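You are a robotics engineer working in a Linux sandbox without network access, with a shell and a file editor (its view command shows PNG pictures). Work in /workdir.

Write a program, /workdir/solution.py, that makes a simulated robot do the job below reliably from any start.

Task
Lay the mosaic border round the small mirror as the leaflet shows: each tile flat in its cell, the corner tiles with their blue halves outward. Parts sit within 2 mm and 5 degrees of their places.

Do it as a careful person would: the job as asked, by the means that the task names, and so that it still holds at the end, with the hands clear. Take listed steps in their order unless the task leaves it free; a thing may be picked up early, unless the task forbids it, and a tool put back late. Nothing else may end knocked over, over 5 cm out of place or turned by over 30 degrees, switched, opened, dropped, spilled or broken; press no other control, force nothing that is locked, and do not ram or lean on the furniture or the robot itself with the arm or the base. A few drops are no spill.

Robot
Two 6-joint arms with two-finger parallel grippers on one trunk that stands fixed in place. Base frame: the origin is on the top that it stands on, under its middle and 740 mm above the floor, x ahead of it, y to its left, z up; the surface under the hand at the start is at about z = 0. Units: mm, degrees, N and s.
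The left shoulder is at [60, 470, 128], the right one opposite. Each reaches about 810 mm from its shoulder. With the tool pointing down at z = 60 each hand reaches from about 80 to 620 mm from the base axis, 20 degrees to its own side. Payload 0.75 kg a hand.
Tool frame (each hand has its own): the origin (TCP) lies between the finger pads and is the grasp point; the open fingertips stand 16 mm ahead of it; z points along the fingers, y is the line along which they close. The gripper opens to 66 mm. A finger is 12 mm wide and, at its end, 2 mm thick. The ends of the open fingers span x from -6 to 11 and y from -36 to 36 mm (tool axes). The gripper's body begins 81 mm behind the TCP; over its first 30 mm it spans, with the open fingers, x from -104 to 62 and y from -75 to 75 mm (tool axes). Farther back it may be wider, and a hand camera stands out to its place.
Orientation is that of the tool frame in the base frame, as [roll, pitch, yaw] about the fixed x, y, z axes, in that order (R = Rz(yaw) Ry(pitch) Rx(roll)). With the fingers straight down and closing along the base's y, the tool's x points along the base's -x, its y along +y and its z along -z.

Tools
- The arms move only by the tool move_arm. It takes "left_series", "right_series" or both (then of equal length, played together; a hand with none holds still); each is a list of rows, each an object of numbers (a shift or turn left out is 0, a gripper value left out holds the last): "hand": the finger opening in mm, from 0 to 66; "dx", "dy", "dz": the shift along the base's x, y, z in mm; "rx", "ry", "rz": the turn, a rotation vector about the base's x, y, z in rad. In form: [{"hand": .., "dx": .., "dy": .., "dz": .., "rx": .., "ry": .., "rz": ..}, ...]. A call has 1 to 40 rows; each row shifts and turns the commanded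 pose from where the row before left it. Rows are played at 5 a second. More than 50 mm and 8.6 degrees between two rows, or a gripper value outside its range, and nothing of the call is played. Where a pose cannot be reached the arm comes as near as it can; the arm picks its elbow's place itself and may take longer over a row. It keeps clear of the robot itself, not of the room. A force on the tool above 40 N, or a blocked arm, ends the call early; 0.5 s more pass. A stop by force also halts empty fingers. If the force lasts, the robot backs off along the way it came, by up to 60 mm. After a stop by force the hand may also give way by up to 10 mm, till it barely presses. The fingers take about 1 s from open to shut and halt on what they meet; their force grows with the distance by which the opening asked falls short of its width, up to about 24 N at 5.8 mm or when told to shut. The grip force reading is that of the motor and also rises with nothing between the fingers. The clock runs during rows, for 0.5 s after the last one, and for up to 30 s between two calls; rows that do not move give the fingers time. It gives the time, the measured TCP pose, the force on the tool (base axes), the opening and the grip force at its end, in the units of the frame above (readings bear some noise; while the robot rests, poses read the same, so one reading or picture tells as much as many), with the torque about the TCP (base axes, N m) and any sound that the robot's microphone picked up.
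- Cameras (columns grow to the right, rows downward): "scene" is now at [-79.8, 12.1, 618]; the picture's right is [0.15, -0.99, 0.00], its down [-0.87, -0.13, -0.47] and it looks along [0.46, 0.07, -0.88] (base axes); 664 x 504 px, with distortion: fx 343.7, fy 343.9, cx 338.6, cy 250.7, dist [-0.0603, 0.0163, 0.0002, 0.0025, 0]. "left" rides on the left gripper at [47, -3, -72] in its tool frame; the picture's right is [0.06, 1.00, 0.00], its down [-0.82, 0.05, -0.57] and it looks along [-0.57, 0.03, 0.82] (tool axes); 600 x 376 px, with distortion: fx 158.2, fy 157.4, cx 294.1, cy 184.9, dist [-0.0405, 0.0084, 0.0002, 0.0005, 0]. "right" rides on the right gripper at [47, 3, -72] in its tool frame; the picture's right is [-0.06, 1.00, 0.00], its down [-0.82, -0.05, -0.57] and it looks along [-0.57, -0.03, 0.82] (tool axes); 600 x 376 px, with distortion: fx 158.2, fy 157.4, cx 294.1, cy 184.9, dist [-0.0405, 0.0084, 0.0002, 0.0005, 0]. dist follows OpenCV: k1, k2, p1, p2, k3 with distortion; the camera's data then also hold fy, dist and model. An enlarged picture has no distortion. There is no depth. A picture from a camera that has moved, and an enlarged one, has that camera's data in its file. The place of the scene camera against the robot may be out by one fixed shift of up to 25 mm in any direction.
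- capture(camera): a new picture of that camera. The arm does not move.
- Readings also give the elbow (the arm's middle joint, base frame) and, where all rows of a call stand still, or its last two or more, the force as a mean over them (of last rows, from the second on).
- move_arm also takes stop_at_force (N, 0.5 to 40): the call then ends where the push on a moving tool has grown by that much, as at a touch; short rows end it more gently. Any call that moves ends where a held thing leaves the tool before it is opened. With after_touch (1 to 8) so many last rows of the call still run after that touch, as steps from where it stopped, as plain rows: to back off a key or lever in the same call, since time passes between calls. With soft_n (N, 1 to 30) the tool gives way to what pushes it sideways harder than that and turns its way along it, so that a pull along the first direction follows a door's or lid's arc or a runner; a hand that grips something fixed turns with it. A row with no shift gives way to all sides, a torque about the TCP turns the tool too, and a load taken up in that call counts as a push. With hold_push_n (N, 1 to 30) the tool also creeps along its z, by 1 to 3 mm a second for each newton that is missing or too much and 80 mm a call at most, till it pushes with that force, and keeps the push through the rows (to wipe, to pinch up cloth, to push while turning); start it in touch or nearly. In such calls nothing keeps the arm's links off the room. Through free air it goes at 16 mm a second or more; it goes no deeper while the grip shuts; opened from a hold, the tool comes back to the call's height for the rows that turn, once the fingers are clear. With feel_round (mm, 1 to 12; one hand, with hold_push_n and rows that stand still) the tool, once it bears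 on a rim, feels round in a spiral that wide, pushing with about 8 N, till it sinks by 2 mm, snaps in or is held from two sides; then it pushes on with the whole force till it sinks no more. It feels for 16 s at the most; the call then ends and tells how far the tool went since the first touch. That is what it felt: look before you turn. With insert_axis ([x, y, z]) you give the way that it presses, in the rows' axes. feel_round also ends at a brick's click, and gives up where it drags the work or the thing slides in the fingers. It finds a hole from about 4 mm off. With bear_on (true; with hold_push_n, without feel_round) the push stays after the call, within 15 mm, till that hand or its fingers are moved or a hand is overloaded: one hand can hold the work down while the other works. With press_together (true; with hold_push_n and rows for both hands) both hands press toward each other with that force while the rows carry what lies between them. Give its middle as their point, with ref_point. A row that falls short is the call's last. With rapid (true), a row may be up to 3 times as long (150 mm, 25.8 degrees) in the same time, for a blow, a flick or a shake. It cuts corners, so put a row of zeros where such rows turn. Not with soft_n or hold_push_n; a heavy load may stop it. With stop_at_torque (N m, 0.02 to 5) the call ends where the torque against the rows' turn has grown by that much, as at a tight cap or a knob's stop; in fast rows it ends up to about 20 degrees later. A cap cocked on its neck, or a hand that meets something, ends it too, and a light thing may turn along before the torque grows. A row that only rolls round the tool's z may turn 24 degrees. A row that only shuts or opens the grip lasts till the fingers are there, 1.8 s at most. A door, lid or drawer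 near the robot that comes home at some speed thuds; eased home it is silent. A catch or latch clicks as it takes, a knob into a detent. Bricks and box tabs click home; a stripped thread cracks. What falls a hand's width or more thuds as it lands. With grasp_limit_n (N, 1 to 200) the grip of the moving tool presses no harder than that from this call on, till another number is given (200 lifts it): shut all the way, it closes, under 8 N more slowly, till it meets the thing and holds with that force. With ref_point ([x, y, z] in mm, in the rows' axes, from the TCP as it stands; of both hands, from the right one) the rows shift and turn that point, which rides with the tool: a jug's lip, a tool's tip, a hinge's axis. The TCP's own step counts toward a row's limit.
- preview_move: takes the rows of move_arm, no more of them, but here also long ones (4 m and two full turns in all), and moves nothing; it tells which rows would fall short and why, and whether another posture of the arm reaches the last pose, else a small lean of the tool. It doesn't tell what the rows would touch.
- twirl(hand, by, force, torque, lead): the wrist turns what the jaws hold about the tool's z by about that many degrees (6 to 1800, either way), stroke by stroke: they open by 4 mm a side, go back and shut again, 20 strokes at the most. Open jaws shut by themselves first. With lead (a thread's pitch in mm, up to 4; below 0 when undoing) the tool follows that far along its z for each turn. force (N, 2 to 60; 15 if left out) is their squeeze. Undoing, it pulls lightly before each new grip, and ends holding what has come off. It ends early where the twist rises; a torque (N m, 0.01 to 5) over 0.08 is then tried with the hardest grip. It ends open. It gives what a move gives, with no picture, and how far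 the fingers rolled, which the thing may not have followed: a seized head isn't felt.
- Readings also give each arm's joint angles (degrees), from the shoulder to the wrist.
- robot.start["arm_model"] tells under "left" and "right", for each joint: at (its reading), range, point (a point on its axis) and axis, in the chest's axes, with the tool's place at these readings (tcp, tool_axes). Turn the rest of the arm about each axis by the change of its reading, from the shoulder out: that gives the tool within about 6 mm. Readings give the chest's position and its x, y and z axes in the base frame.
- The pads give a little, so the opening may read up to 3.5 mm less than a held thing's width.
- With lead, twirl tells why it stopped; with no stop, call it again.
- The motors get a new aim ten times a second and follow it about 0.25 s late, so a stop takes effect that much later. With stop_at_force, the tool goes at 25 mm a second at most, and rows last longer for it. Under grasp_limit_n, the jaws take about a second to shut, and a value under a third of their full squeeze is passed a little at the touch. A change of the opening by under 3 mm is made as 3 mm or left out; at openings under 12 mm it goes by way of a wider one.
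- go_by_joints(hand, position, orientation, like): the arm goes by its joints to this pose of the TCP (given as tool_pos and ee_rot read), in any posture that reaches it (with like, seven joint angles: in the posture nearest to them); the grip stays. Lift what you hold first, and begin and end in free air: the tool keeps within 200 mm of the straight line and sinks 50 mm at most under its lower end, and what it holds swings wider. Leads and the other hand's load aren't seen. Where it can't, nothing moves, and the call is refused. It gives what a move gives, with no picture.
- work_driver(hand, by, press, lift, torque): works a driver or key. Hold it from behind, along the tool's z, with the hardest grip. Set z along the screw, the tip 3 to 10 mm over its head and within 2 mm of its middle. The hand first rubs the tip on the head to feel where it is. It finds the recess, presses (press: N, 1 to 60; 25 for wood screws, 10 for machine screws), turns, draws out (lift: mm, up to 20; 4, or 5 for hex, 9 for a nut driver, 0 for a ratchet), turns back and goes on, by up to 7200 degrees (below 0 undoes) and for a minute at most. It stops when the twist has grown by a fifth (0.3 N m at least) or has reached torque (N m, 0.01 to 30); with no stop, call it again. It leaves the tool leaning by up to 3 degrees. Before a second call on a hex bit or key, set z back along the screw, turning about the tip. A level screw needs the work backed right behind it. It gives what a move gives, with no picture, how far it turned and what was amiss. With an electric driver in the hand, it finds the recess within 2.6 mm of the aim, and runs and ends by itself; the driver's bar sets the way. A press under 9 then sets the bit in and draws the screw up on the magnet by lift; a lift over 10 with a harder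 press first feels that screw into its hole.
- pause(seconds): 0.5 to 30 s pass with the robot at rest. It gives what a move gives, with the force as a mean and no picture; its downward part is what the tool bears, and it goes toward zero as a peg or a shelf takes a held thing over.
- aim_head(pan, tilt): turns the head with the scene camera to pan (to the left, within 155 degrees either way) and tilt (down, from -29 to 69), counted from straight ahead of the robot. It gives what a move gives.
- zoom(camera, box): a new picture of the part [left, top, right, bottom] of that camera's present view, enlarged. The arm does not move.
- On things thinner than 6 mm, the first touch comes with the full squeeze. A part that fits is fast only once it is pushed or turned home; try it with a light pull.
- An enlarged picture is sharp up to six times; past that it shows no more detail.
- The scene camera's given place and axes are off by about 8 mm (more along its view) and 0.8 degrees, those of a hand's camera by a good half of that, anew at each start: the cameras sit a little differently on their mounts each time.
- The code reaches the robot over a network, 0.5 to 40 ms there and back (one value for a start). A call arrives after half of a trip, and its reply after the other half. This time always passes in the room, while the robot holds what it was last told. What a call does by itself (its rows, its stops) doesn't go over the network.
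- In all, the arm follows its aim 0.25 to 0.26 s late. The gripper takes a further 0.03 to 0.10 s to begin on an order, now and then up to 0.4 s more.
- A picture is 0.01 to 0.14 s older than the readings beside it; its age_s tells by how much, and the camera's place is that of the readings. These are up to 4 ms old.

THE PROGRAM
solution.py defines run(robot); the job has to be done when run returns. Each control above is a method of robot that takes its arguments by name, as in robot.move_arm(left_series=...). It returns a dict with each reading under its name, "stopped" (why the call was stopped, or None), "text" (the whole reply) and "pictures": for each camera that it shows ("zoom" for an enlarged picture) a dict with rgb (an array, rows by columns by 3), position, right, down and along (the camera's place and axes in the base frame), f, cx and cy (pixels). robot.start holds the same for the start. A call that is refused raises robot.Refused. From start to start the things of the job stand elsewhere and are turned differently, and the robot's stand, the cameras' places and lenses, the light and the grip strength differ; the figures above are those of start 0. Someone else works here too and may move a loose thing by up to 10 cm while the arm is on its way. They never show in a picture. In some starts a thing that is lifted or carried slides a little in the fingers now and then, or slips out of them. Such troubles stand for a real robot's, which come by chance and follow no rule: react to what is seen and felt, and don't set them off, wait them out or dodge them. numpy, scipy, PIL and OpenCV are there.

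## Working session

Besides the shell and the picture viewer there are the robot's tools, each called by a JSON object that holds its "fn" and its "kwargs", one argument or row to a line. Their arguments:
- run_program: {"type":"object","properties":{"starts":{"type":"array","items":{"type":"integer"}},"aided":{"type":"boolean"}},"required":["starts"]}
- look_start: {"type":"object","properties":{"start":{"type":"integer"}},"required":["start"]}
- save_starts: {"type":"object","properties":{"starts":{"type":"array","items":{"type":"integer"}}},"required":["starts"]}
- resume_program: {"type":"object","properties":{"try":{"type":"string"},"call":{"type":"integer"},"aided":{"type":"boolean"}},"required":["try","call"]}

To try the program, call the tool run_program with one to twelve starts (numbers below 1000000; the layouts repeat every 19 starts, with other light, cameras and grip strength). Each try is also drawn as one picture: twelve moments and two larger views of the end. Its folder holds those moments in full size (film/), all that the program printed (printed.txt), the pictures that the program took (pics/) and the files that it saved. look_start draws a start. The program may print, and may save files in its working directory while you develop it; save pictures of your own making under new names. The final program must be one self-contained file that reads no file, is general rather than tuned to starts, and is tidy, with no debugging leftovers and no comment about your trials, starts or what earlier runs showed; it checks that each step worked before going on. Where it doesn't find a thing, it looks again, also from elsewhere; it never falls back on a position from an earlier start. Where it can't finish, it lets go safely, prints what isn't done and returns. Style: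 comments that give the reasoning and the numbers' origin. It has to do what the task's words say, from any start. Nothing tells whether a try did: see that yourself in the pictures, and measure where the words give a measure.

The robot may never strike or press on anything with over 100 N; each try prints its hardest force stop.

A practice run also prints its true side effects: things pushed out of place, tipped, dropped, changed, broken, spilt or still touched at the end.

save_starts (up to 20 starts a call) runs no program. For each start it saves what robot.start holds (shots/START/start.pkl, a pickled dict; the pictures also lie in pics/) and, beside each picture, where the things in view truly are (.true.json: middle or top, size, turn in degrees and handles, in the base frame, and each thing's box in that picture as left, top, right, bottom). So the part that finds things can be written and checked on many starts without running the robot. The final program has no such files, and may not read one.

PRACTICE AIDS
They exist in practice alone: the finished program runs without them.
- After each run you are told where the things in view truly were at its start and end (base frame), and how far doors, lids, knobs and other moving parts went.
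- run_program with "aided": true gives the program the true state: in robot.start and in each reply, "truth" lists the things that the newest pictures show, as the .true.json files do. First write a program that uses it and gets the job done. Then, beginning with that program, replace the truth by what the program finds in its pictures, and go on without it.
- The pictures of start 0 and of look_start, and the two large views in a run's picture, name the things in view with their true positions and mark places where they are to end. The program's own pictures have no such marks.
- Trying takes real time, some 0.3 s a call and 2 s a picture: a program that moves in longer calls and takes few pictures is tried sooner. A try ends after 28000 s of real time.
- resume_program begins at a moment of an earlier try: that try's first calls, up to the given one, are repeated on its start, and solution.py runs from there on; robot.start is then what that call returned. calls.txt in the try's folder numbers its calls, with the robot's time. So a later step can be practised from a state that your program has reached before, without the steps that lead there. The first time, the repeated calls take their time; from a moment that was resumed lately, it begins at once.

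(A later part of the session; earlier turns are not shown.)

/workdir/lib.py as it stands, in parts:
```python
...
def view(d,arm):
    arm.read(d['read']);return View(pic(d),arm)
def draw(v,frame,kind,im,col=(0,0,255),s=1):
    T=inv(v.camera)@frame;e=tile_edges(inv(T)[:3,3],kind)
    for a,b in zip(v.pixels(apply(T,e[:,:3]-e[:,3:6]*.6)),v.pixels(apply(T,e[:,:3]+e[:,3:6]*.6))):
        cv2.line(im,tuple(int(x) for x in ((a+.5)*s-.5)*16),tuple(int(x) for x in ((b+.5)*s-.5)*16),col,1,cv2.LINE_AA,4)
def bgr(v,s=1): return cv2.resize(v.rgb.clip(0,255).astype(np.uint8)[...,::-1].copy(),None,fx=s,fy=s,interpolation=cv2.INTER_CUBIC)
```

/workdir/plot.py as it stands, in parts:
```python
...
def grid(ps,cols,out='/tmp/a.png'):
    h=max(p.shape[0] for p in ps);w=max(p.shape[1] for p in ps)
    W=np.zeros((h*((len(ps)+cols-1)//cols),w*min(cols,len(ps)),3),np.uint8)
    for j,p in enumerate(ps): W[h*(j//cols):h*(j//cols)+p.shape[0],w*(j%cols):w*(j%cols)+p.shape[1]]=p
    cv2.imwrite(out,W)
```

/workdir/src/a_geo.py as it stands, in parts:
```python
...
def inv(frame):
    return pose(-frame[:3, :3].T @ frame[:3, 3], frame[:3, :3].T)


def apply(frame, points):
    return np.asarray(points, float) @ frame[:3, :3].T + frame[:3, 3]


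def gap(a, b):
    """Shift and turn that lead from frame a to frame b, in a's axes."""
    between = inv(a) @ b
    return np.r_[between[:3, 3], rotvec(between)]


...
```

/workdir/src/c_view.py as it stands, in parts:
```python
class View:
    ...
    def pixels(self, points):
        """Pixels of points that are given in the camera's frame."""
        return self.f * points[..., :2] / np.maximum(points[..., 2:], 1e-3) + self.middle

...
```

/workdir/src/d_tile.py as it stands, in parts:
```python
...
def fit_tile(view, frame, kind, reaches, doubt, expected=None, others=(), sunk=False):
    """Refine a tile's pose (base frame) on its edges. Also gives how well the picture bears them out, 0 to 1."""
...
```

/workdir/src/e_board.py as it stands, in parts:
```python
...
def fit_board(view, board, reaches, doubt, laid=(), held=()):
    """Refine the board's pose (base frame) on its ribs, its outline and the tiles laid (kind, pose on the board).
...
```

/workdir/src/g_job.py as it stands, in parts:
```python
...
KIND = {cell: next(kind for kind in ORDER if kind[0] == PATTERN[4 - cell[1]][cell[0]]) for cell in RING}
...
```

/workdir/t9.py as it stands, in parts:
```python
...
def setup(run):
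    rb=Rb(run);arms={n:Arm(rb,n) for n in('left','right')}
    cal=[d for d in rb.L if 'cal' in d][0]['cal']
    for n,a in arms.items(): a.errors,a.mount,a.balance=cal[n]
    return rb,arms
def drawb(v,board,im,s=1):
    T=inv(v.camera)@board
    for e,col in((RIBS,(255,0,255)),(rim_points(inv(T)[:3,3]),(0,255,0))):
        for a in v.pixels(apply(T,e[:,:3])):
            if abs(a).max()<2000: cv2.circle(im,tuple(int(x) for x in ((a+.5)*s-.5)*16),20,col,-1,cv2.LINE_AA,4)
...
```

```bash
cd /workdir; grep -v "^  loose" runs/014_start3/dbg.txt | grep -v "^   held" | cut -c1-170 | head -330
```

```text
left tips 0.9267254006843627 [ 43.14  -0.45 -70.53]
   board [340.47  63.1   23.05] -90.5 2.0 (259, 261)
   board [335.28  56.47  23.66] -90.5 0.3 (200, 200)
   board [336.6   52.82  23.81] -90.3 0.5 (161, 162)
   board [335.62  55.11  24.07] -90.5 0.5 (179, 179)
   board [335.88  54.58  24.75] -90.5 0.3 (135, 135)
   board [335.03  55.4   23.82] -90.4 0.3 (148, 148)
right tips 0.6291290797340257 [ 45.72   5.34 -72.85]
   board [347.07  52.12  17.13] -89.2 4.6 (229, 242)
   board [333.77  63.96  23.93] -88.8 1.2 (175, 178)
   board [329.64  61.96  23.74] -89.4 1.5 (141, 141)
   board [328.34  63.96  23.24] -88.7 1.1 (183, 185)
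   board [327.94  63.72  23.47] -89.1 0.9 (147, 147)
   board [328.73  64.73  23.93] -89.3 0.9 (146, 146)
calibrated [340.06  58.77  28.42] -90.11951787631213 0.7202031312826678 [0.82 0.55 0.63 0.5  0.37 0.42 0.8  0.65 0.49 0.72 0.76 0.4 ]
    [-0.65 -1.02  0.7   1.25 -1.07 -0.17  0.27  0.23] [ 42.66  -0.46 -70.77]
    [-1.31 -0.63 -0.65  3.47  0.43  0.5   0.02 -0.11] [ 45.21   5.35 -73.43]
   board [340.17  58.56  28.36] -90.2 0.7 (208, 220)
corner [385.7  369.33  19.36] call 65
  plan left 0.1 True tool yaw -122 tilt 0
   tile corner [382.76 369.86  17.41] yaw -121.6 tilt 0.7 borne 0.95 sure 0.95 TRUE two-colour d 2 tilt 0 z [10.0, 21.0]
   tile corner [382.73 369.85  18.42] yaw -121.5 tilt 0.8 borne 0.92 sure 1.00 TRUE two-colour d 2 tilt 0 z [10.0, 21.0]
   gripped 26.9 off [ 0.02 -0.07  2.41]
  lay (0, 0) 2
   board change [-0.89 -1.74  0.85] [ 0.15 -0.45 -0.02] 58 58
   board change [-0.11  0.03 -0.03] [ 0.06  0.   -0.05] 18 18
   low [ 0.77  0.25  7.06  0.02 -0.46  0.07]
   board change [-0.06  0.05  0.22] [0.04 0.04 0.02] 18 18
   low [ 0.94  0.41  5.51 -0.08 -0.31  0.  ]
   board change [ 0.37 -0.26  0.17] [ 0.13  0.03 -0.15] 14 14
   down [-0.32 -0.62  0.23 -0.83  0.34  0.18] out 0.74 top 0.51 push -1.4
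   board change [ 0.39  1.39 -0.07] [ 0.39 -0.2   0.22] 58 64
   lie (0, 0) [-1.04  0.56  0.55] [ 1.15 -0.44  0.53] 0.97 corner 1.00 TRUE two-colour d 5 tilt 0 z [22.0, 33.0]
   LAID (0, 0) TRUE two-colour d 5 tilt 0 z [22.0, 33.0]
corner [213.72 361.18  19.36] call 94
  plan left 0.9 True tool yaw -4 tilt 0
   tile corner [212.22 365.62  12.42] yaw -12.6 tilt 31.3 borne 0.97 sure 1.00 TRUE two-colour d 4 tilt 31 z [0.0, 26.0]
  plan left 6.2 False tool yaw 169 tilt 6
   tile corner [211.99 365.09  12.74] yaw -12.7 tilt 31.6 borne 0.93 sure 1.00 TRUE two-colour d 3 tilt 31 z [0.0, 26.0]
   tile corner [211.17 365.19  13.07] yaw -12.7 tilt 31.8 borne 0.83 sure 1.00 TRUE two-colour d 2 tilt 31 z [0.0, 26.0]
   gripped 26.9 off [ 0.15 -0.32  1.46]
  set down at [279.   264.    22.17] 4.825234771158862
corner [274.55 266.46  22.17] call 110
  plan left 0.1 True tool yaw 0 tilt 0
   tile corner [276.61 266.68  16.91] yaw 0.1 tilt 1.4 borne 0.97 sure 1.00 TRUE two-colour d 4 tilt 0 z [10.0, 21.0]
   tile corner [276.25 266.81  17.57] yaw -0.0 tilt 1.4 borne 0.94 sure 1.00 TRUE two-colour d 4 tilt 0 z [10.0, 21.0]
   gripped 26.9 off [0.24 0.15 0.61]
  lay (5, 0) 3
   board change [ 1.15  0.93 -0.01] [-0.25  0.75 -0.12] 71 71
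   board change [-0.18  0.36 -0.28] [-0.01  0.14 -0.15] 20 20
   low [-0.1  -1.04  6.66 -0.62 -0.21 -0.11]
   board change [-0.05 -0.21 -0.06] [-0.02  0.07  0.04] 23 23
   low [ 1.21  0.38  9.68 -0.02 -0.7   0.14]
   board change [0.15 0.09 0.14] [-0.03  0.02  0.14] 17 17
   low [ 0.15  0.25  4.66 -0.38 -0.14  0.03]
   board change [-0.14 -0.25  0.11] [ 0.01 -0.11  0.05] 17 20
   down [-0.74 -0.14 -0.29 -0.82  0.25 -0.06] out 0.78 top -0.03 push -0.2
   board change [-0.61 -0.36 -1.06] [-0.51 -0.27  0.09] 62 76
   lie (5, 0) [ 0.04 -0.19 -1.16] [ 0.11  0.07 -0.06] 0.94 corner 1.00 TRUE two-colour d 5 tilt 0 z [22.0, 33.0]
   LAID (5, 0) TRUE two-colour d 5 tilt 0 z [22.0, 33.0]
corner [ 337.24 -161.81   19.36] call 145
  plan right 0.3 True tool yaw 97 tilt 0
   tile corner [ 339.41 -161.88   19.5 ] yaw 98.4 tilt 0.7 borne 0.96 sure 1.00 TRUE two-colour d 5 tilt 0 z [10.0, 21.0]
   tile corner [ 339.37 -161.78   19.78] yaw 98.3 tilt 0.8 borne 0.92 sure 1.00 TRUE two-colour d 5 tilt 0 z [10.0, 21.0]
   gripped 26.9 off [-0.32 -0.64 -0.19]
  lay (5, 4) 0
   board change [-0.22 -0.2   0.23] [ 0.04  0.11 -0.05] 71 71
   board change [ 0.19  0.24 -0.1 ] [-0.14 -0.03 -0.05] 24 24
   low [0.02 0.36 7.01 0.77 0.59 0.2 ]
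   board change [-0.48 -0.3  -0.03] [-0.13 -0.03 -0.03] 24 24
   low [-0.03  0.81  7.24  0.41  0.26  0.25]
   board change [ 0.42 -0.11  0.24] [ 0.01 -0.04  0.17] 18 18
   low [-0.85  0.39  3.67  0.    0.11 -0.08]
   board change [-0.13  0.48 -0.3 ] [-0.46 -0.11 -0.19] 23 23
   down [ 1.01 -1.1   1.55 -0.33 -1.13  0.22] out 1.19 top 1.90 push 0.4
   board change [-0.27 -0.23  0.35] [-0.03 -0.08  0.06] 23 23
   low [ 0.95 -1.11  8.23 -0.01 -0.18  0.16]
   board change [ 0.47  0.06 -0.13] [0.01 0.02 0.14] 18 18
   low [-0.98  0.23  4.95  0.61  0.32  0.03]
   board change [-0.11  0.11  0.23] [ 0.03 -0.04 -0.05] 18 18
   low [-0.43  0.11  3.39  0.55  0.31  0.02]
   board change [ 0.12 -0.34  0.69] [ 0.06 -0.06  0.07] 17 22
   down [ 0.15  0.27 -1.73  0.33 -0.26 -0.17] out 0.34 top -1.59 push -0.7
   board change [-0.26  0.33 -0.81] [0.59 0.44 0.02] 73 79
   lie (5, 4) [-0.36  0.66 -0.35] [ 0.19 -0.01  0.35] 0.98 corner 1.00 TRUE two-colour d 5 tilt 0 z [22.0, 33.0]
   LAID (5, 4) TRUE two-colour d 5 tilt 0 z [22.0, 33.0]
corner [ 408.42 -162.05   19.36] call 210
  plan right 3.2 False tool yaw 88 tilt 0
   tile corner [ 409.25 -162.11   20.85] yaw 88.7 tilt 0.6 borne 0.96 sure 1.00 TRUE two-colour d 4 tilt 0 z [10.0, 21.0]
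   tile corner [ 409.38 -162.15   20.78] yaw 88.6 tilt 0.6 borne 0.92 sure 1.00 TRUE two-colour d 4 tilt 0 z [10.0, 21.0]
   gripped 26.9 off [-0.35  0.23  0.79]
  set down at [153.   -33.    10.25] 0.0
corner [155.01 -36.4   10.25] call 222
  plan left 0.8 True tool yaw -90 tilt 0
   tile white [155.86 -40.91   6.63] yaw 0.8 tilt 1.5 borne 0.87 sure 0.78 TRUE two-colour d 7 tilt 0 z [0.0, 11.0]
TROUBLE the tile is of another kind call 225
   board [340.75  58.38  28.63] -90.0 0.7 (183, 202)
corner [153.11 -43.47  19.63] call 242
  plan left 0.8 True tool yaw 2 tilt 0
   tile corner [155.61 -40.     8.43] yaw 91.0 tilt 0.3 borne 0.91 sure 1.00 TRUE two-colour d 7 tilt 0 z [0.0, 11.0]
   tile corner [155.91 -39.62   8.62] yaw 90.6 tilt 0.3 borne 0.89 sure 1.00 TRUE two-colour d 7 tilt 0 z [0.0, 11.0]
   gripped 26.9 off [ 0.57 -0.39  1.87]
  lay (0, 4) 1
   board change [-1.23 -1.65 -0.82] [-0.03  0.29 -0.13] 56 56
   board change [ 0.12 -0.36  0.01] [0.   0.01 0.02] 22 22
   low [-0.58 -0.49  5.68  0.11 -0.31  0.4 ]
   board change [0.24 0.85 0.12] [-0.01  0.02  0.36] 27 27
   low [ 0.53  0.03  5.32  0.28 -0.46 -0.46]
   board change [ 0.02 -0.1   0.14] [ 0.01  0.02 -0.04] 28 28
   low [ 0.4   0.68  6.02  0.52 -0.4   0.2 ]
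   board change [-0.17 -0.35  0.1 ] [ 0.03  0.01 -0.19] 19 19
   down [-0.73  0.26  0.39  0.13 -0.08  0.23] out 0.78 top 0.45 push -1.0
   board change [-0.13  0.3   0.15] [ 0.1  -0.53 -0.14] 67 69
   lie (0, 4) [ 0.76  0.69 -0.46] [ 0.31 -0.24 -0.12] 0.99 corner 1.00 TRUE two-colour d 5 tilt 0 z [22.0, 33.0]
   LAID (0, 4) TRUE two-colour d 5 tilt 0 z [22.0, 33.0]
teal [417.78 202.39  19.63] call 277
  plan left 0.1 True tool yaw 93 tilt 0
   tile teal [415.55 203.76  19.36] yaw 1.9 tilt 0.6 borne 0.95 sure 1.00 TRUE teal d 4 tilt 0 z [10.0, 21.0]
   tile teal [415.27 204.01  19.46] yaw 1.7 tilt 0.5 borne 0.94 sure 1.00 TRUE teal d 4 tilt 0 z [10.0, 21.0]
   gripped 26.9 off [-0.17  0.03  0.27]
  lay (1, 4) 1
   board change [-0.2  -0.55  0.44] [-0.26 -0.14 -0.02] 31 31
   board change [-0.1   0.32  0.07] [-0.02  0.02 -0.13] 20 20
   low [ 2.31  1.58  8.03 -0.21  0.24  0.43]
   board change [ 0.51 -0.19 -0.03] [-0.02  0.01  0.12] 16 17
   low [-0.4   0.58  3.18  0.01  0.34 -0.75]
   board change [-0.3   0.05  0.07] [-0.01  0.01 -0.02] 16 16
   low [ 0.97  0.6   6.38  0.23 -0.22  0.5 ]
   board change [ 0.09 -0.09  0.45] [-0.01  0.06  0.05] 15 16
   down [ 0.24  0.25  0.52 -0.32  0.43 -0.1 ] out 0.25 top 0.70 push 0.5
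   board change [ 0.77  0.54 -0.39] [-0.06  0.12  0.25] 41 50
   lie (1, 4) [-1.21  0.13  2.3 ] [7.92 1.23 5.8 ] 0.67 teal 0.95 TRUE teal d 4 tilt 0 z [22.0, 33.0]
   board change [-0.17  0.95 -0.89] [ 0.11 -0.03 -0.31] 53 58
   lie (1, 4) [-0.54 -3.75  5.77] [6.94 0.68 1.2 ] 0.87 teal 0.88 TRUE teal d 6 tilt 0 z [22.0, 33.0]
   PERCHED (1, 4) TRUE teal d 6 tilt 0 z [22.0, 33.0]
teal [402.01 101.5   37.58] call 313
  plan left 0.2 True tool yaw 91 tilt 7
   tile teal [402.28 105.17  31.44] yaw -0.2 tilt 0.7 borne 0.98 sure 1.00 TRUE teal d 5 tilt 0 z [22.0, 33.0]
   tile teal [401.59 105.29  32.11] yaw 0.1 tilt 0.3 borne 0.97 sure 1.00 TRUE teal d 5 tilt 0 z [22.0, 33.0]
   gripped 26.9 off [0.27 0.88 0.9 ]
  lay (1, 0) 1
   board change [-0.46 -1.65  1.21] [ 0.34 -0.16  0.01] 30 30
   board change [-0.09  0.19 -0.25] [ 0.09 -0.03  0.01] 18 18
   low [ 0.98 -0.1   5.8  -0.12  0.14  0.77]
   board change [ 0.28 -0.22 -0.19] [ 0.08 -0.03 -0.03] 18 18
   low [ 0.66  0.47  5.94  0.17  0.27 -0.29]
   board change [-0.29 -0.34 -0.31] [ 0.17  0.02 -0.  ] 20 20
   down [-0.84 -0.21  1.45 -0.55  1.12 -0.52] out 1.07 top 1.86 push -0.9
   board change [0.27 0.24 0.35] [ 0.01  0.01 -0.01] 20 20
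   low [-0.74  0.35  4.55 -0.11  0.7  -0.22]
   board change [-0.15 -0.08 -0.13] [ 0.07 -0.01 -0.  ] 18 18
   low [0.93 0.3  5.4  0.02 0.36 0.34]
   board change [0.09 0.04 0.14] [ 0.09  0.06 -0.04] 18 18
   down [ 0.41  0.49  1.58 -0.55  0.62  0.05] out 0.45 top 1.86 push 1.1
   board change [0.72 1.48 0.14] [-0.02 -0.36  0.18] 54 59
   lie (1, 0) [ 0.9  -3.51  4.98] [ 4.89  0.34 -0.04] 0.92 teal 1.00 TRUE teal d 6 tilt 0 z [22.0, 33.0]
   board change [-0.14 -0.03  0.27] [ 0.07 -0.18 -0.2 ] 56 71
   lie (1, 0) [-2.55 -0.79  3.69] [7.42 4.15 3.92] 0.84 teal 1.00 TRUE teal d 3 tilt 0 z [22.0, 33.0]
   PERCHED (1, 0) TRUE teal d 3 tilt 0 z [22.0, 33.0]
teal [275.63 104.89  34.07] call 353
  plan left 0.3 True tool yaw 94 tilt 7
   tile teal [277.24 105.25  30.41] yaw 0.4 tilt 0.4 borne 0.98 sure 1.00 TRUE teal d 4 tilt 0 z [22.0, 33.0]
   tile teal [277.   105.56  30.91] yaw 0.5 tilt 0.2 borne 0.95 sure 1.00 TRUE teal d 4 tilt 0 z [22.0, 33.0]
   gripped 26.9 off [0.82 0.2  0.32]
  lay (1, 4) 1
   board change [-1.13 -1.27 -0.71] [-0.72  0.38  0.17] 32 33
   board change [-0.11  0.27 -0.47] [-0.06 -0.03  0.08] 17 19
   low [-0.97 -1.03  4.32  0.23 -0.01  0.44]
   board change [ 0.07 -0.1   0.11] [ 0.01  0.02 -0.21] 16 17
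   low [ 0.77  0.77  6.61  0.56 -0.09 -0.2 ]
   board change [-0.01  0.14 -0.52] [-0.03 -0.04  0.11] 16 21
   down [-0.42 -0.12  1.98 -0.21  0.11 -0.39] out 0.53 top 2.06 push -0.4
   board change [0.85 0.18 1.44] [-0.1   0.31  0.19] 33 40
   lie (1, 4) [-3.25 -1.26  4.33] [6.37 3.78 3.94] 0.80 teal 0.95 TRUE teal d 1 tilt 0 z [22.0, 33.0]
   board change [ 0.09  0.97 -1.1 ] [ 0.16  0.08 -0.06] 51 57
   lie (1, 4) [-0.69 -2.7   4.61] [5.95 0.46 0.83] 0.87 teal 1.00 TRUE teal d 5 tilt 0 z [22.0, 33.0]
   PERCHED (1, 4) TRUE teal d 5 tilt 0 z [22.0, 33.0]
teal [401.55 102.75  36.58] call 385
  plan left 0.2 True tool yaw 91 tilt 6
   tile teal [401.48 105.72  32.35] yaw 0.6 tilt 0.5 borne 0.92 sure 1.00 TRUE teal d 5 tilt 0 z [22.0, 33.0]
   tile teal [400.22 104.65  35.28] yaw 0.0 tilt 7.6 borne 0.87 sure 1.00 TRUE teal d 3 tilt 0 z [22.0, 33.0]
   gripped 26.9 off [ 0.13 -0.86  0.36]
  lay (4, 0) 3
   board change [0.97 0.43 0.66] [ 0.1   0.15 -0.07] 38 40
   board change [-0.56 -0.13 -0.15] [0.01 0.01 0.  ] 22 23
   low [ 1.22 -0.    6.71 -0.42 -0.67  0.39]
   board change [ 0.37 -0.02 -0.34] [ 0.04  0.01 -0.07] 21 22
   low [ 0.29  0.4   7.26 -0.33 -0.62  0.16]
   board change [-0.16 -0.24 -0.06] [0.02 0.01 0.08] 19 20
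   low [ 0.28  0.24  2.32 -0.16 -0.2   0.15]
   board change [0.38 0.13 0.04] [-0.04  0.   -0.03] 20 20
   down [-0.11  0.51  1.42 -0.06 -0.16  0.19] out 0.55 top 1.47 push -0.4
   board change [-1.36 -0.15  1.02] [ 0.06 -0.33  0.23] 29 45
   lie (4, 0) [-2.68 -0.92  2.85] [3.97 3.85 3.08] 0.91 teal 1.00 TRUE teal d 8 tilt 0 z [22.0, 33.0]
   board change [-0.42 -0.95  0.36] [ 0.36 -1.13  0.18] 51 58
   lie (4, 0) [-0.38  2.65 -2.78] [5.79 0.46 0.65] 0.93 teal 1.00 TRUE teal d 5 tilt 0 z [22.0, 33.0]
   PERCHED (4, 0) TRUE teal d 5 tilt 0 z [22.0, 33.0]
teal [277.94  10.29  30.29] call 420
  plan left 6.2 True tool yaw -89 tilt 3
   tile teal [279.17  12.66  33.04] yaw 1.4 tilt 11.3 borne 0.91 sure 1.00 TRUE teal d 6 tilt 0 z [22.0, 33.0]
   tile teal [278.98  13.54  32.8 ] yaw 91.2 tilt 12.8 borne 0.84 sure 1.00 TRUE teal d 6 tilt 0 z [22.0, 33.0]
   gripped 27.1 off [-0.23 -0.38 -0.22]
  lay (4, 0) 3
   board change [ 1.9   1.75 -0.54] [-0.17  1.37 -0.36] 36 38
   board change [-0.51 -0.32 -0.39] [ 0.04  0.03 -0.02] 19 20
   low [-0.43  0.82  6.47  0.33 -0.12 -0.06]
   board change [ 0.17  0.26 -0.12] [ 0.01  0.01 -0.03] 18 18
   low [ 0.56  0.14  5.02 -0.03 -0.01 -0.01]
   board change [ 0.01  0.01 -0.25] [-0.08  0.01 -0.04] 23 23
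   down [ 0.85 -0.81  6.69 -3.97 -8.52 -0.29] out 1.65 top 9.80 push 5.0
   board change [0.42 0.35 0.3 ] [-0.06 -0.01  0.01] 22 22
   low [-0.8   0.07  7.29 -0.21  0.48  0.39]
TROUBLE something is under the hand call 459
   board [340.85  58.37  28.27] -89.9 0.7 (146, 175)
  set down at [171.    12.     9.77] 0.0
   board [340.7   58.23  28.29] -89.9 0.7 (197, 213)
teal [ 408.74 -229.03   19.29] call 483
  plan right 0.2 True tool yaw 85 tilt 0
   tile teal [ 409.34 -228.16   21.52] yaw -4.2 tilt 1.1 borne 0.96 sure 1.00 TRUE teal d 4 tilt 0 z [10.0, 21.0]
   tile teal [ 409.29 -227.92   21.28] yaw -4.3 tilt 1.0 borne 0.93 sure 1.00 TRUE teal d 4 tilt 0 z [10.0, 21.0]
   gripped 26.9 off [1.92 0.2  1.78]
  lay (4, 0) 0
   board change [-0.29 -0.2  -0.07] [ 0.35 -0.02 -0.13] 32 32
   board change [-0.32 -0.3  -0.47] [0.09 0.05 0.16] 22 22
   low [-0.23  0.19  5.74  0.31  0.68  0.39]
   board change [-0.05 -0.29 -0.19] [ 0.05  0.02 -0.06] 18 18
   low [-0.42  0.68  5.46 -0.76  0.23  0.1 ]
   board change [ 0.1   0.08 -0.14] [0.04 0.02 0.04] 18 18
   low [-0.79  0.13  6.34 -0.95  0.79 -0.22]
   board change [-0.12  0.11  0.51] [0.03 0.02 0.11] 22 22
   down [ 0.94 -0.78  3.23 -1.23 -0.69 -0.82] out 1.21 top 3.70 push -0.7
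   board change [-0.16 -0.3  -0.03] [0.01 0.01 0.05] 23 23
   low [ 0.65 -1.26  7.11 -0.29  1.41 -0.81]
   board change [ 0.1   0.22 -0.15] [ 0.04  0.01 -0.13] 18 18
   low [-0.42  0.34  4.24  0.07  1.37  0.34]
   board change [ 0.01  0.09 -0.06] [ 0.06 -0.08  0.09] 24 25
   down [ 0.37  0.48  1.92 -0.    1.19  0.51] out 0.61 top 2.21 push 1.6
   board change [0.43 0.49 0.25] [-0.14  0.04 -0.31] 57 73
   lie (4, 0) [ 0.25 -1.69  2.79] [-3.31 -5.29 -2.16] 0.93 teal 1.00 TRUE teal d 4 tilt 0 z [22.0, 33.0]
   board change [-0.58 -0.01 -0.47] [-0.07 -0.04  0.42] 35 45
   lie (4, 0) [ 0.13 -0.66  0.6 ] [-0.62 -0.56  0.34] 1.00 teal 1.00 TRUE teal d 5 tilt 0 z [22.0, 33.0]
   LAID (4, 0) TRUE teal d 5 tilt 0 z [22.0, 33.0]
teal [ 206.74 -243.63   19.29] call 529
  plan right 0.9 True tool yaw 99 tilt 10
   tile teal [ 207.96 -243.45   13.44] yaw 13.4 tilt 22.1 borne 0.93 sure 1.00 TRUE teal d 4 tilt 23 z [0.0, 23.0]
  plan right 3.8 False tool yaw 13 tilt 13
   tile teal [ 208.24 -243.74   14.24] yaw 13.7 tilt 25.7 borne 0.99 sure 1.00 TRUE teal d 4 tilt 23 z [0.0, 23.0]
   tile teal [ 208.23 -243.98   14.26] yaw 13.1 tilt 25.0 borne 0.96 sure 1.00 TRUE teal d 4 tilt 23 z [0.0, 23.0]
   gripped 26.9 off [0.05 0.63 0.41]
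  set down at [135.   -42.     8.98] 0.0
teal [168.46   8.64  19.29] call 544
  plan left 0.3 True tool yaw -2 tilt 0
   tile teal [171.2   14.83   8.13] yaw -3.1 tilt 0.0 borne 0.88 sure 1.00 TRUE teal d 6 tilt 0 z [0.0, 11.0]
   tile teal [171.42  15.49   8.4 ] yaw 87.1 tilt 0.1 borne 0.87 sure 1.00 TRUE teal d 6 tilt 0 z [0.0, 11.0]
   gripped 26.9 off [-0.43 -1.09 -0.49]
  lay (1, 4) 2
   board change [-0.69 -1.49  0.6 ] [-0.1   0.02 -0.23] 29 29
   board change [0.02 0.04 0.03] [-0.02  0.   -0.05] 17 17
   low [ 1.92 -0.08  7.8   1.12 -0.    0.19]
   board change [-0.11 -0.17  0.06] [-0.01  0.01 -0.01] 15 15
   low [ 0.92  0.67  5.31  0.47  0.07 -0.01]
   board change [-0.17  0.23 -0.07] [-0.03 -0.    0.1 ] 12 14
   low [ 0.46  0.05  4.69  0.89 -0.16  0.34]
   board change [ 0.83 -0.02  0.3 ] [-0.06  0.08 -0.03] 20 20
   down [-1.45 -0.49  0.39  0.12  0.58 -0.57] out 1.64 top 0.55 push -1.3
   board change [-0.14 -0.2  -0.04] [-0.03  0.01 -0.02] 17 17
   low [-1.95 -1.04  4.26  0.26  0.37 -0.22]
   board change [-0.17  0.19  0.05] [-0.01  0.01  0.04] 14 14
   low [ 0.77  0.43  4.3   0.5  -0.08 -0.2 ]
   board change [-0.11 -0.12  0.01] [-0.02  0.01 -0.01] 13 14
   low [0.48 0.79 4.83 1.45 0.12 0.04]
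   board change [-0.27  0.07 -0.13] [-0.06  0.01 -0.  ] 14 14
   down [ 0.39  0.19  0.39  0.21  0.27 -0.04] out 0.38 top 0.50 push -0.1
   board change [0.77 0.63 0.7 ] [-0.39 -0.19  0.14] 41 49
   lie (1, 4) [0.64 0.95 1.51] [ 0.65 -7.22  6.08] 0.65 teal 0.97 TRUE teal d 4 tilt 0 z [22.0, 33.0]
   board change [-0.14  0.7  -0.79] [ 0.19 -0.   -0.25] 54 59
   lie (1, 4) [-3.67  0.73  5.71] [ 0.67 -5.92  1.22] 0.86 teal 0.95 TRUE teal d 5 tilt 0 z [22.0, 33.0]
   PERCHED (1, 4) TRUE teal d 5 tilt 0 z [22.0, 33.0]
teal [401.64 102.15  37.79] call 587
  plan left 0.2 True tool yaw 91 tilt 6
   tile teal [401.83 105.38  31.96] yaw 0.6 tilt 0.5 borne 0.97 sure 1.00 TRUE teal d 5 tilt 0 z [22.0, 33.0]
   tile teal [401.4  105.86  32.26] yaw 0.9 tilt 0.1 borne 0.96 sure 1.00 TRUE teal d 5 tilt 0 z [22.0, 33.0]
   gripped 26.9 off [ 0.38 -0.13 -1.07]
  lay (1, 0) 2
   board change [-0.39 -1.44  1.31] [ 0.38 -0.42  0.06] 33 33
   board change [ 0.1  -0.03 -0.47] [ 0.12 -0.04 -0.03] 23 23
   low [-0.01 -0.16  6.16 -0.29  0.52  0.3 ]
   board change [ 0.15  0.15 -0.15] [ 0.07 -0.02  0.01] 18 18
   low [ 0.76  1.13  6.62 -0.04  0.11  0.03]
   board change [-0.09 -0.02 -0.12] [ 0.06 -0.01  0.05] 18 18
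   low [1.38 0.86 7.55 0.46 0.   0.14]
   board change [ 0.07 -0.39  0.2 ] [ 0.1   0.05 -0.1 ] 19 19
   down [ 0.22  0.11  1.35 -1.54 -0.04 -0.07] out 0.24 top 1.74 push -0.7
   board change [ 0.55  1.07 -0.09] [ 0.13 -0.09  0.02] 53 58
   lie (1, 0) [0.8  0.06 1.12] [ 1.26 -7.43  0.68] 0.95 teal 1.00 TRUE teal d 5 tilt 0 z [22.0, 33.0]
   board change [-0.11  0.49  0.14] [-0.04 -0.16 -0.1 ] 53 73
   lie (1, 0) [-0.91  3.14  4.07] [ 4.13 -6.47  3.64] 0.85 teal 1.00 TRUE teal d 2 tilt 0 z [22.0, 33.0]
   PERCHED (1, 0) TRUE teal d 2 tilt 0 z [22.0, 33.0]
teal [275.07 104.85  34.26] call 626
  plan left 0.2 True tool yaw 94 tilt 6
   tile teal [277.64 105.1   31.18] yaw 1.1 tilt 0.5 borne 0.94 sure 1.00 TRUE teal d 5 tilt 0 z [22.0, 33.0]
   tile teal [276.97 105.77  30.83] yaw 1.0 tilt 0.3 borne 0.91 sure 1.00 TRUE teal d 4 tilt 0 z [22.0, 33.0]
   gripped 26.9 off [-0.02 -0.05 -0.49]
  lay (1, 4) 2
   board change [-0.73 -1.2   0.02] [-0.76  0.16  0.05] 29 29
   board change [-0.09  0.17 -0.63] [-0.08 -0.03 -0.01] 20 21
   low [ 0.29  0.17  8.    1.01 -0.65  0.05]
   board change [-0.2  -0.22 -0.03] [-0.01  0.    0.03] 17 18
   low [ 1.28  0.89  6.83  0.11 -0.3   0.35]
   board change [-0.03  0.22  0.11] [ 0.01  0.02 -0.1 ] 14 15
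   low [ 0.26  0.07  4.21  0.17  0.34 -0.15]
   board change [ 0.19 -0.36  0.92] [0.02 0.07 0.04] 18 18
   down [ 0.09  0.13 -0.28 -0.06  0.16 -0.36] out 0.21 top -0.23 push 0.2
   board change [ 0.78  0.93 -0.43] [-0.15  0.44  0.29] 42 49
   lie (1, 4) [-0.72 -0.42  0.09] [-0.41 -0.16 -0.94] 0.97 teal 1.00 TRUE teal d 5 tilt 0 z [22.0, 33.0]
   LAID (1, 4) TRUE teal d 5 tilt 0 z [22.0, 33.0]
teal [142.85  83.55  19.29] call 656
  plan left 0.2 True tool yaw 78 tilt 0
   tile teal [143.6   94.12   6.87] yaw -10.6 tilt 0.1 borne 0.97 sure 1.00 TRUE teal d 6 tilt 0 z [0.0, 11.0]
   tile teal [143.63  94.64   7.71] yaw -10.6 tilt 2.7 borne 0.94 sure 1.00 TRUE teal d 6 tilt 0 z [0.0, 11.0]
   gripped 26.9 off [0.44 0.19 0.44]
  lay (1, 0) 2
   board change [-0.46 -0.6   0.17] [ 0.26 -0.38 -0.22] 33 33
   board change [ 0.07 -0.28 -0.36] [ 0.11 -0.03  0.01] 21 21
   low [-0.1   0.02  6.54  0.13 -0.09  0.37]
   board change [ 0.18  0.04 -0.19] [ 0.08 -0.02 -0.08] 18 18
   low [ 0.66  0.67  6.02  0.11 -0.39  0.03]
   board change [ 0.02 -0.03  0.01] [0.12 0.04 0.01] 16 21
   down [-0.54  0.28  0.59 -1.09  0.51  0.3 ] out 0.66 top 0.98 push 0.8
   board change [0.48 1.04 0.2 ] [ 0.01 -0.08  0.09] 52 58
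```

```bash
cd /workdir; cat lib.py dat.py plot.py t9.py; ls runs/014_start3/pics | head; ls runs/014_start3/pics | wc -l; ls runs/014_start3
```

```text
import glob as _g
exec(''.join(open(f).read() for f in sorted(_g.glob('/workdir/src/[a-w]_*.py'))))
from dat import *
log=print
from plot import panel,grid
np.set_printoptions(precision=2,suppress=True,linewidth=220)
class Rb:
    def __init__(s,run):
        s.L,s.Z=loadlog(run);s.start=dict(s.L[0])
        n=int(run.split('start')[1].split('_')[0])
        s.start.setdefault('pictures',None)
        s.start['pictures']=s.L[0].get('cams') or pickle.load(open(f'/workdir/shots/{n}/start.pkl','rb'))['pictures']
def view(d,arm):
    arm.read(d['read']);return View(pic(d),arm)
def draw(v,frame,kind,im,col=(0,0,255),s=1):
    T=inv(v.camera)@frame;e=tile_edges(inv(T)[:3,3],kind)
    for a,b in zip(v.pixels(apply(T,e[:,:3]-e[:,3:6]*.6)),v.pixels(apply(T,e[:,:3]+e[:,3:6]*.6))):
        cv2.line(im,tuple(int(x) for x in ((a+.5)*s-.5)*16),tuple(int(x) for x in ((b+.5)*s-.5)*16),col,1,cv2.LINE_AA,4)
def bgr(v,s=1): return cv2.resize(v.rgb.clip(0,255).astype(np.uint8)[...,::-1].copy(),None,fx=s,fy=s,interpolation=cv2.INTER_CUBIC)
import pickle,glob,json,numpy as np,cv2
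def loadlog(run):
    L=pickle.load(open(f'/workdir/runs/{run}/log.pkl','rb'))
    F=sorted(glob.glob(f'/workdir/runs/{run}/pics/*_zoom.png'),key=lambda p:int(p.split('/')[-1].split('_')[0]))
    Z=[d for d in L if d['tag']=='zoom'];assert len(F)==len(Z),(len(F),len(Z))
    last=None
    for d in L:
        if 'left_tool_pos' in d:last=d
        elif d['tag']=='zoom': d['read']=last
    for d,f in zip(Z,F): d['file']=f[:-4]
    return L,Z
def pic(path):
    if isinstance(path,dict): path=path['file']
    p=json.load(open(path+'.json'));p['rgb']=cv2.imread(path+'.png')[...,::-1].copy();return p
import numpy as np, cv2
COL=[(200,80,0),(0,120,255),(0,160,0),(0,0,220),(160,0,160),(90,90,90),(160,160,0),(0,0,0)]
def panel(series,w=520,h=330,title='',lines=True):
    im=np.full((h,w,3),255,np.uint8)
    S=[(np.arange(len(s)),np.asarray(s,float)) if not isinstance(s,tuple) else (np.asarray(s[0],float),np.asarray(s[1],float)) for s in series]
    xs=np.concatenate([s[0] for s in S]);ys=np.concatenate([s[1] for s in S])
    x0,x1,y0,y1=np.nanmin(xs),np.nanmax(xs),np.nanmin(ys),np.nanmax(ys)
    if y1==y0:y1+=1
    if x1==x0:x1+=1
    X=lambda x:(50+(x-x0)/(x1-x0)*(w-60)).astype(int); Y=lambda y:(h-20-(y-y0)/(y1-y0)*(h-40)).astype(int)
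    for v in np.linspace(y0,y1,5):
        y=int(Y(np.array(v)));cv2.line(im,(50,y),(w-10,y),(225,225,225));cv2.putText(im,'%.4g'%v,(0,y+4),0,0.38,(0,0,0))
    for v in np.linspace(x0,x1,5):
        x=int(X(np.array(v)));cv2.line(im,(x,20),(x,h-20),(225,225,225));cv2.putText(im,'%.4g'%v,(x-20,h-5),0,0.38,(0,0,0))
    for k,(x,y) in enumerate(S):
        ok=np.isfinite(y);p=np.c_[X(x[ok]),Y(y[ok])].astype(np.int32)
        if lines:cv2.polylines(im,[p],False,COL[k%8],1,cv2.LINE_AA)
        for a in p:cv2.circle(im,tuple(int(v) for v in a),2,COL[k%8],-1)
    cv2.putText(im,title,(60,14),0,0.5,(0,0,0))
    return im
def grid(ps,cols,out='/tmp/a.png'):
    h=max(p.shape[0] for p in ps);w=max(p.shape[1] for p in ps)
    W=np.zeros((h*((len(ps)+cols-1)//cols),w*min(cols,len(ps)),3),np.uint8)
    for j,p in enumerate(ps): W[h*(j//cols):h*(j//cols)+p.shape[0],w*(j%cols):w*(j%cols)+p.shape[1]]=p
    cv2.imwrite(out,W)
from lib import *
import sys
def setup(run):
    rb=Rb(run);arms={n:Arm(rb,n) for n in('left','right')}
    cal=[d for d in rb.L if 'cal' in d][0]['cal']
    for n,a in arms.items(): a.errors,a.mount,a.balance=cal[n]
    return rb,arms
def drawb(v,board,im,s=1):
    T=inv(v.camera)@board
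    for e,col in((RIBS,(255,0,255)),(rim_points(inv(T)[:3,3]),(0,255,0))):
        for a in v.pixels(apply(T,e[:,:3])):
            if abs(a).max()<2000: cv2.circle(im,tuple(int(x) for x in ((a+.5)*s-.5)*16),20,col,-1,cv2.LINE_AA,4)
if __name__=='__main__':
    ims=[]
    for run in sys.argv[1:]:
        rb,arms=setup(run)
        for d in rb.Z:
            if d['kind']!='laid':continue
            v=view(d,arms[d['hand']]);laid=list(d['laid'].values());home=d['home']
            b,sp,ag,tr=fit_board(v,d['board'],(4,2,1,.8),(3,3,2,.5,.5,1.5),laid,[d['board']@home])
            fr,borne,_=fit_tile(v,b@home,d['tkind'],(2,1,.6),(1,1,1.5,3,3,3),others=[b@f for _,f in laid])
            f=inv(b)@fr
            print(d['n'],d['cell'],d['tkind'],'board',gap(d['board'],b)[:3],ag,tr,'sd',np.sqrt(np.diag(inv(home)[:3,:3]@sp[:3,:3]@home[:3,:3])),'tile',f[:3,3]-home[:3,3],np.degrees(rotvec(f[:3,:3]@home[:3,:3].T)),'%.2f'%borne)
            im=bgr(v);draw(v,fr,d['tkind'],im);drawb(v,b,im);cv2.putText(im,str(d['n']),(5,20),0,.6,(255,255,255));ims.append(im)
    grid(ims[:12],3)
000_left.json
000_left.png
000_right.json
000_right.png
000_scene.json
000_scene.png
005_zoom.json
005_zoom.png
008_zoom.json
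008_zoom.png
806
calls.txt
dbg.txt
film
film.png
log.pkl
pics
printed.txt
solution.py
```

```bash
cd /workdir; cat > t14.py <<'E'
from t9 import *
import lib
run=sys.argv[1]; lo=int(sys.argv[2])
rb,arms=setup(run); ims=[]
for d in rb.Z:
    if d['kind']!='laid' or d['n']<lo:continue
    v=view(d,arms[d['hand']]);cell=d['cell'];laid=d['laid']
    b,sp,ag,tr=fit_board(v,d['board'],(4,2,1,.8),(2,2,1.5,.4,.4,1),[(KIND[c],f) for c,f in laid.items()])
    home=b@laid[cell]
    fr,borne,_=fit_tile(v,home,KIND[cell],(2.5,1.5,.8,.6),(1.5,1.5,1,3,3,3),others=[b@f for c,f in laid.items() if c!=cell],sunk=True)
    off=gap(home,fr);print(d['n'],cell,off[:3],np.degrees(off[3:]),borne)
    im=bgr(v);draw(v,home,KIND[cell],im,(0,255,0));draw(v,fr,KIND[cell],im);drawb(v,b,im);cv2.putText(im,str(d['n']),(5,20),0,.6,(255,255,255));ims.append(im)
    if len(ims)==6:break
grid(ims,2)
E
python3 t14.py 014_start3 270
```

```text
276 (0, 4) [ 0.76  0.69 -0.46] [ 0.31 -0.24 -0.12] 0.9894153750811245
310 (1, 4) [-1.21  0.13  2.3 ] [7.92 1.23 5.8 ] 0.6661565095969738
312 (1, 4) [-0.54 -3.75  5.77] [6.94 0.68 1.2 ] 0.8688030993658653
350 (1, 0) [ 0.9  -3.51  4.98] [ 4.89  0.34 -0.04] 0.915251835808996
352 (1, 0) [-2.55 -0.79  3.69] [7.42 4.15 3.92] 0.8363509934611258
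382 (1, 4) [-3.25 -1.26  4.33] [6.37 3.78 3.94] 0.8029223837365189
```

View /tmp/a.png

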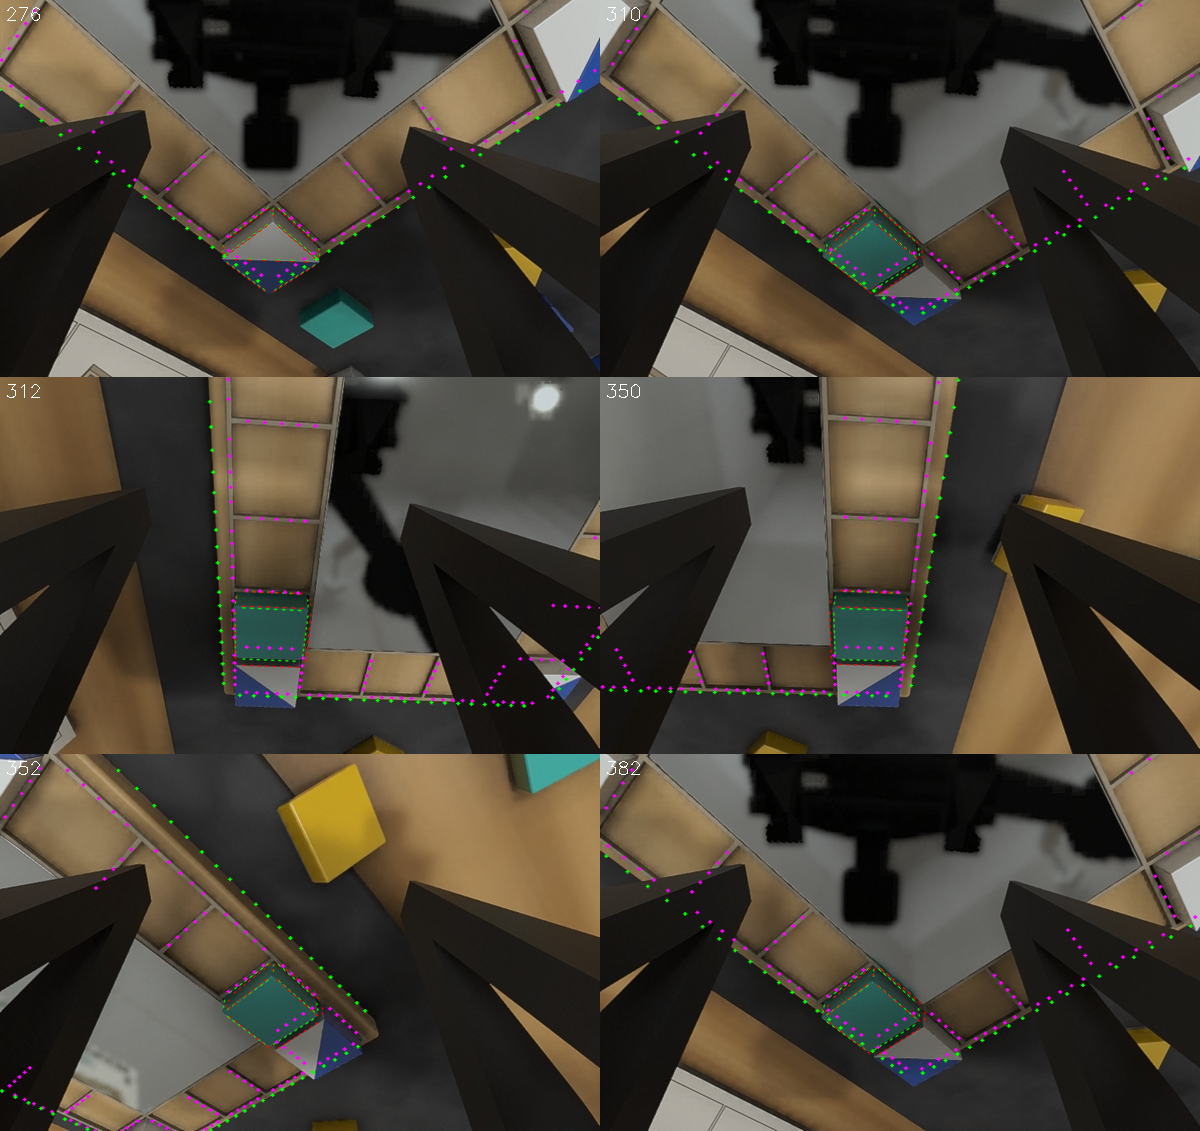

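```bash
cd /workdir; cat > t15.py <<'E'
from t9 import *
run=sys.argv[1]; ns=[int(a) for a in sys.argv[2:]]
rb,arms=setup(run); ims=[]
for d in rb.Z:
    if d['n'] not in ns:continue
    v=view(d,arms[d['hand']]);cell=d['cell'];laid=d['laid']
    b,sp,ag,tr=fit_board(v,d['board'],(4,2,1,.8),(2,2,1.5,.4,.4,1),[(KIND[c],f) for c,f in laid.items()])
    home=b@laid[cell]
    c=v.pixels(apply(inv(v.camera),home[:3,3])).astype(int)
    im=bgr(v,4)[max(c[1]-55,0)*4:(c[1]+55)*4,(c[0]-70)*4:(c[0]+70)*4]
    ims.append(np.clip(im*1.5,0,255).astype(np.uint8))
grid(ims,2)
E
python3 t15.py 014_start3 310 312 350 352
```

```text
(no output)
```

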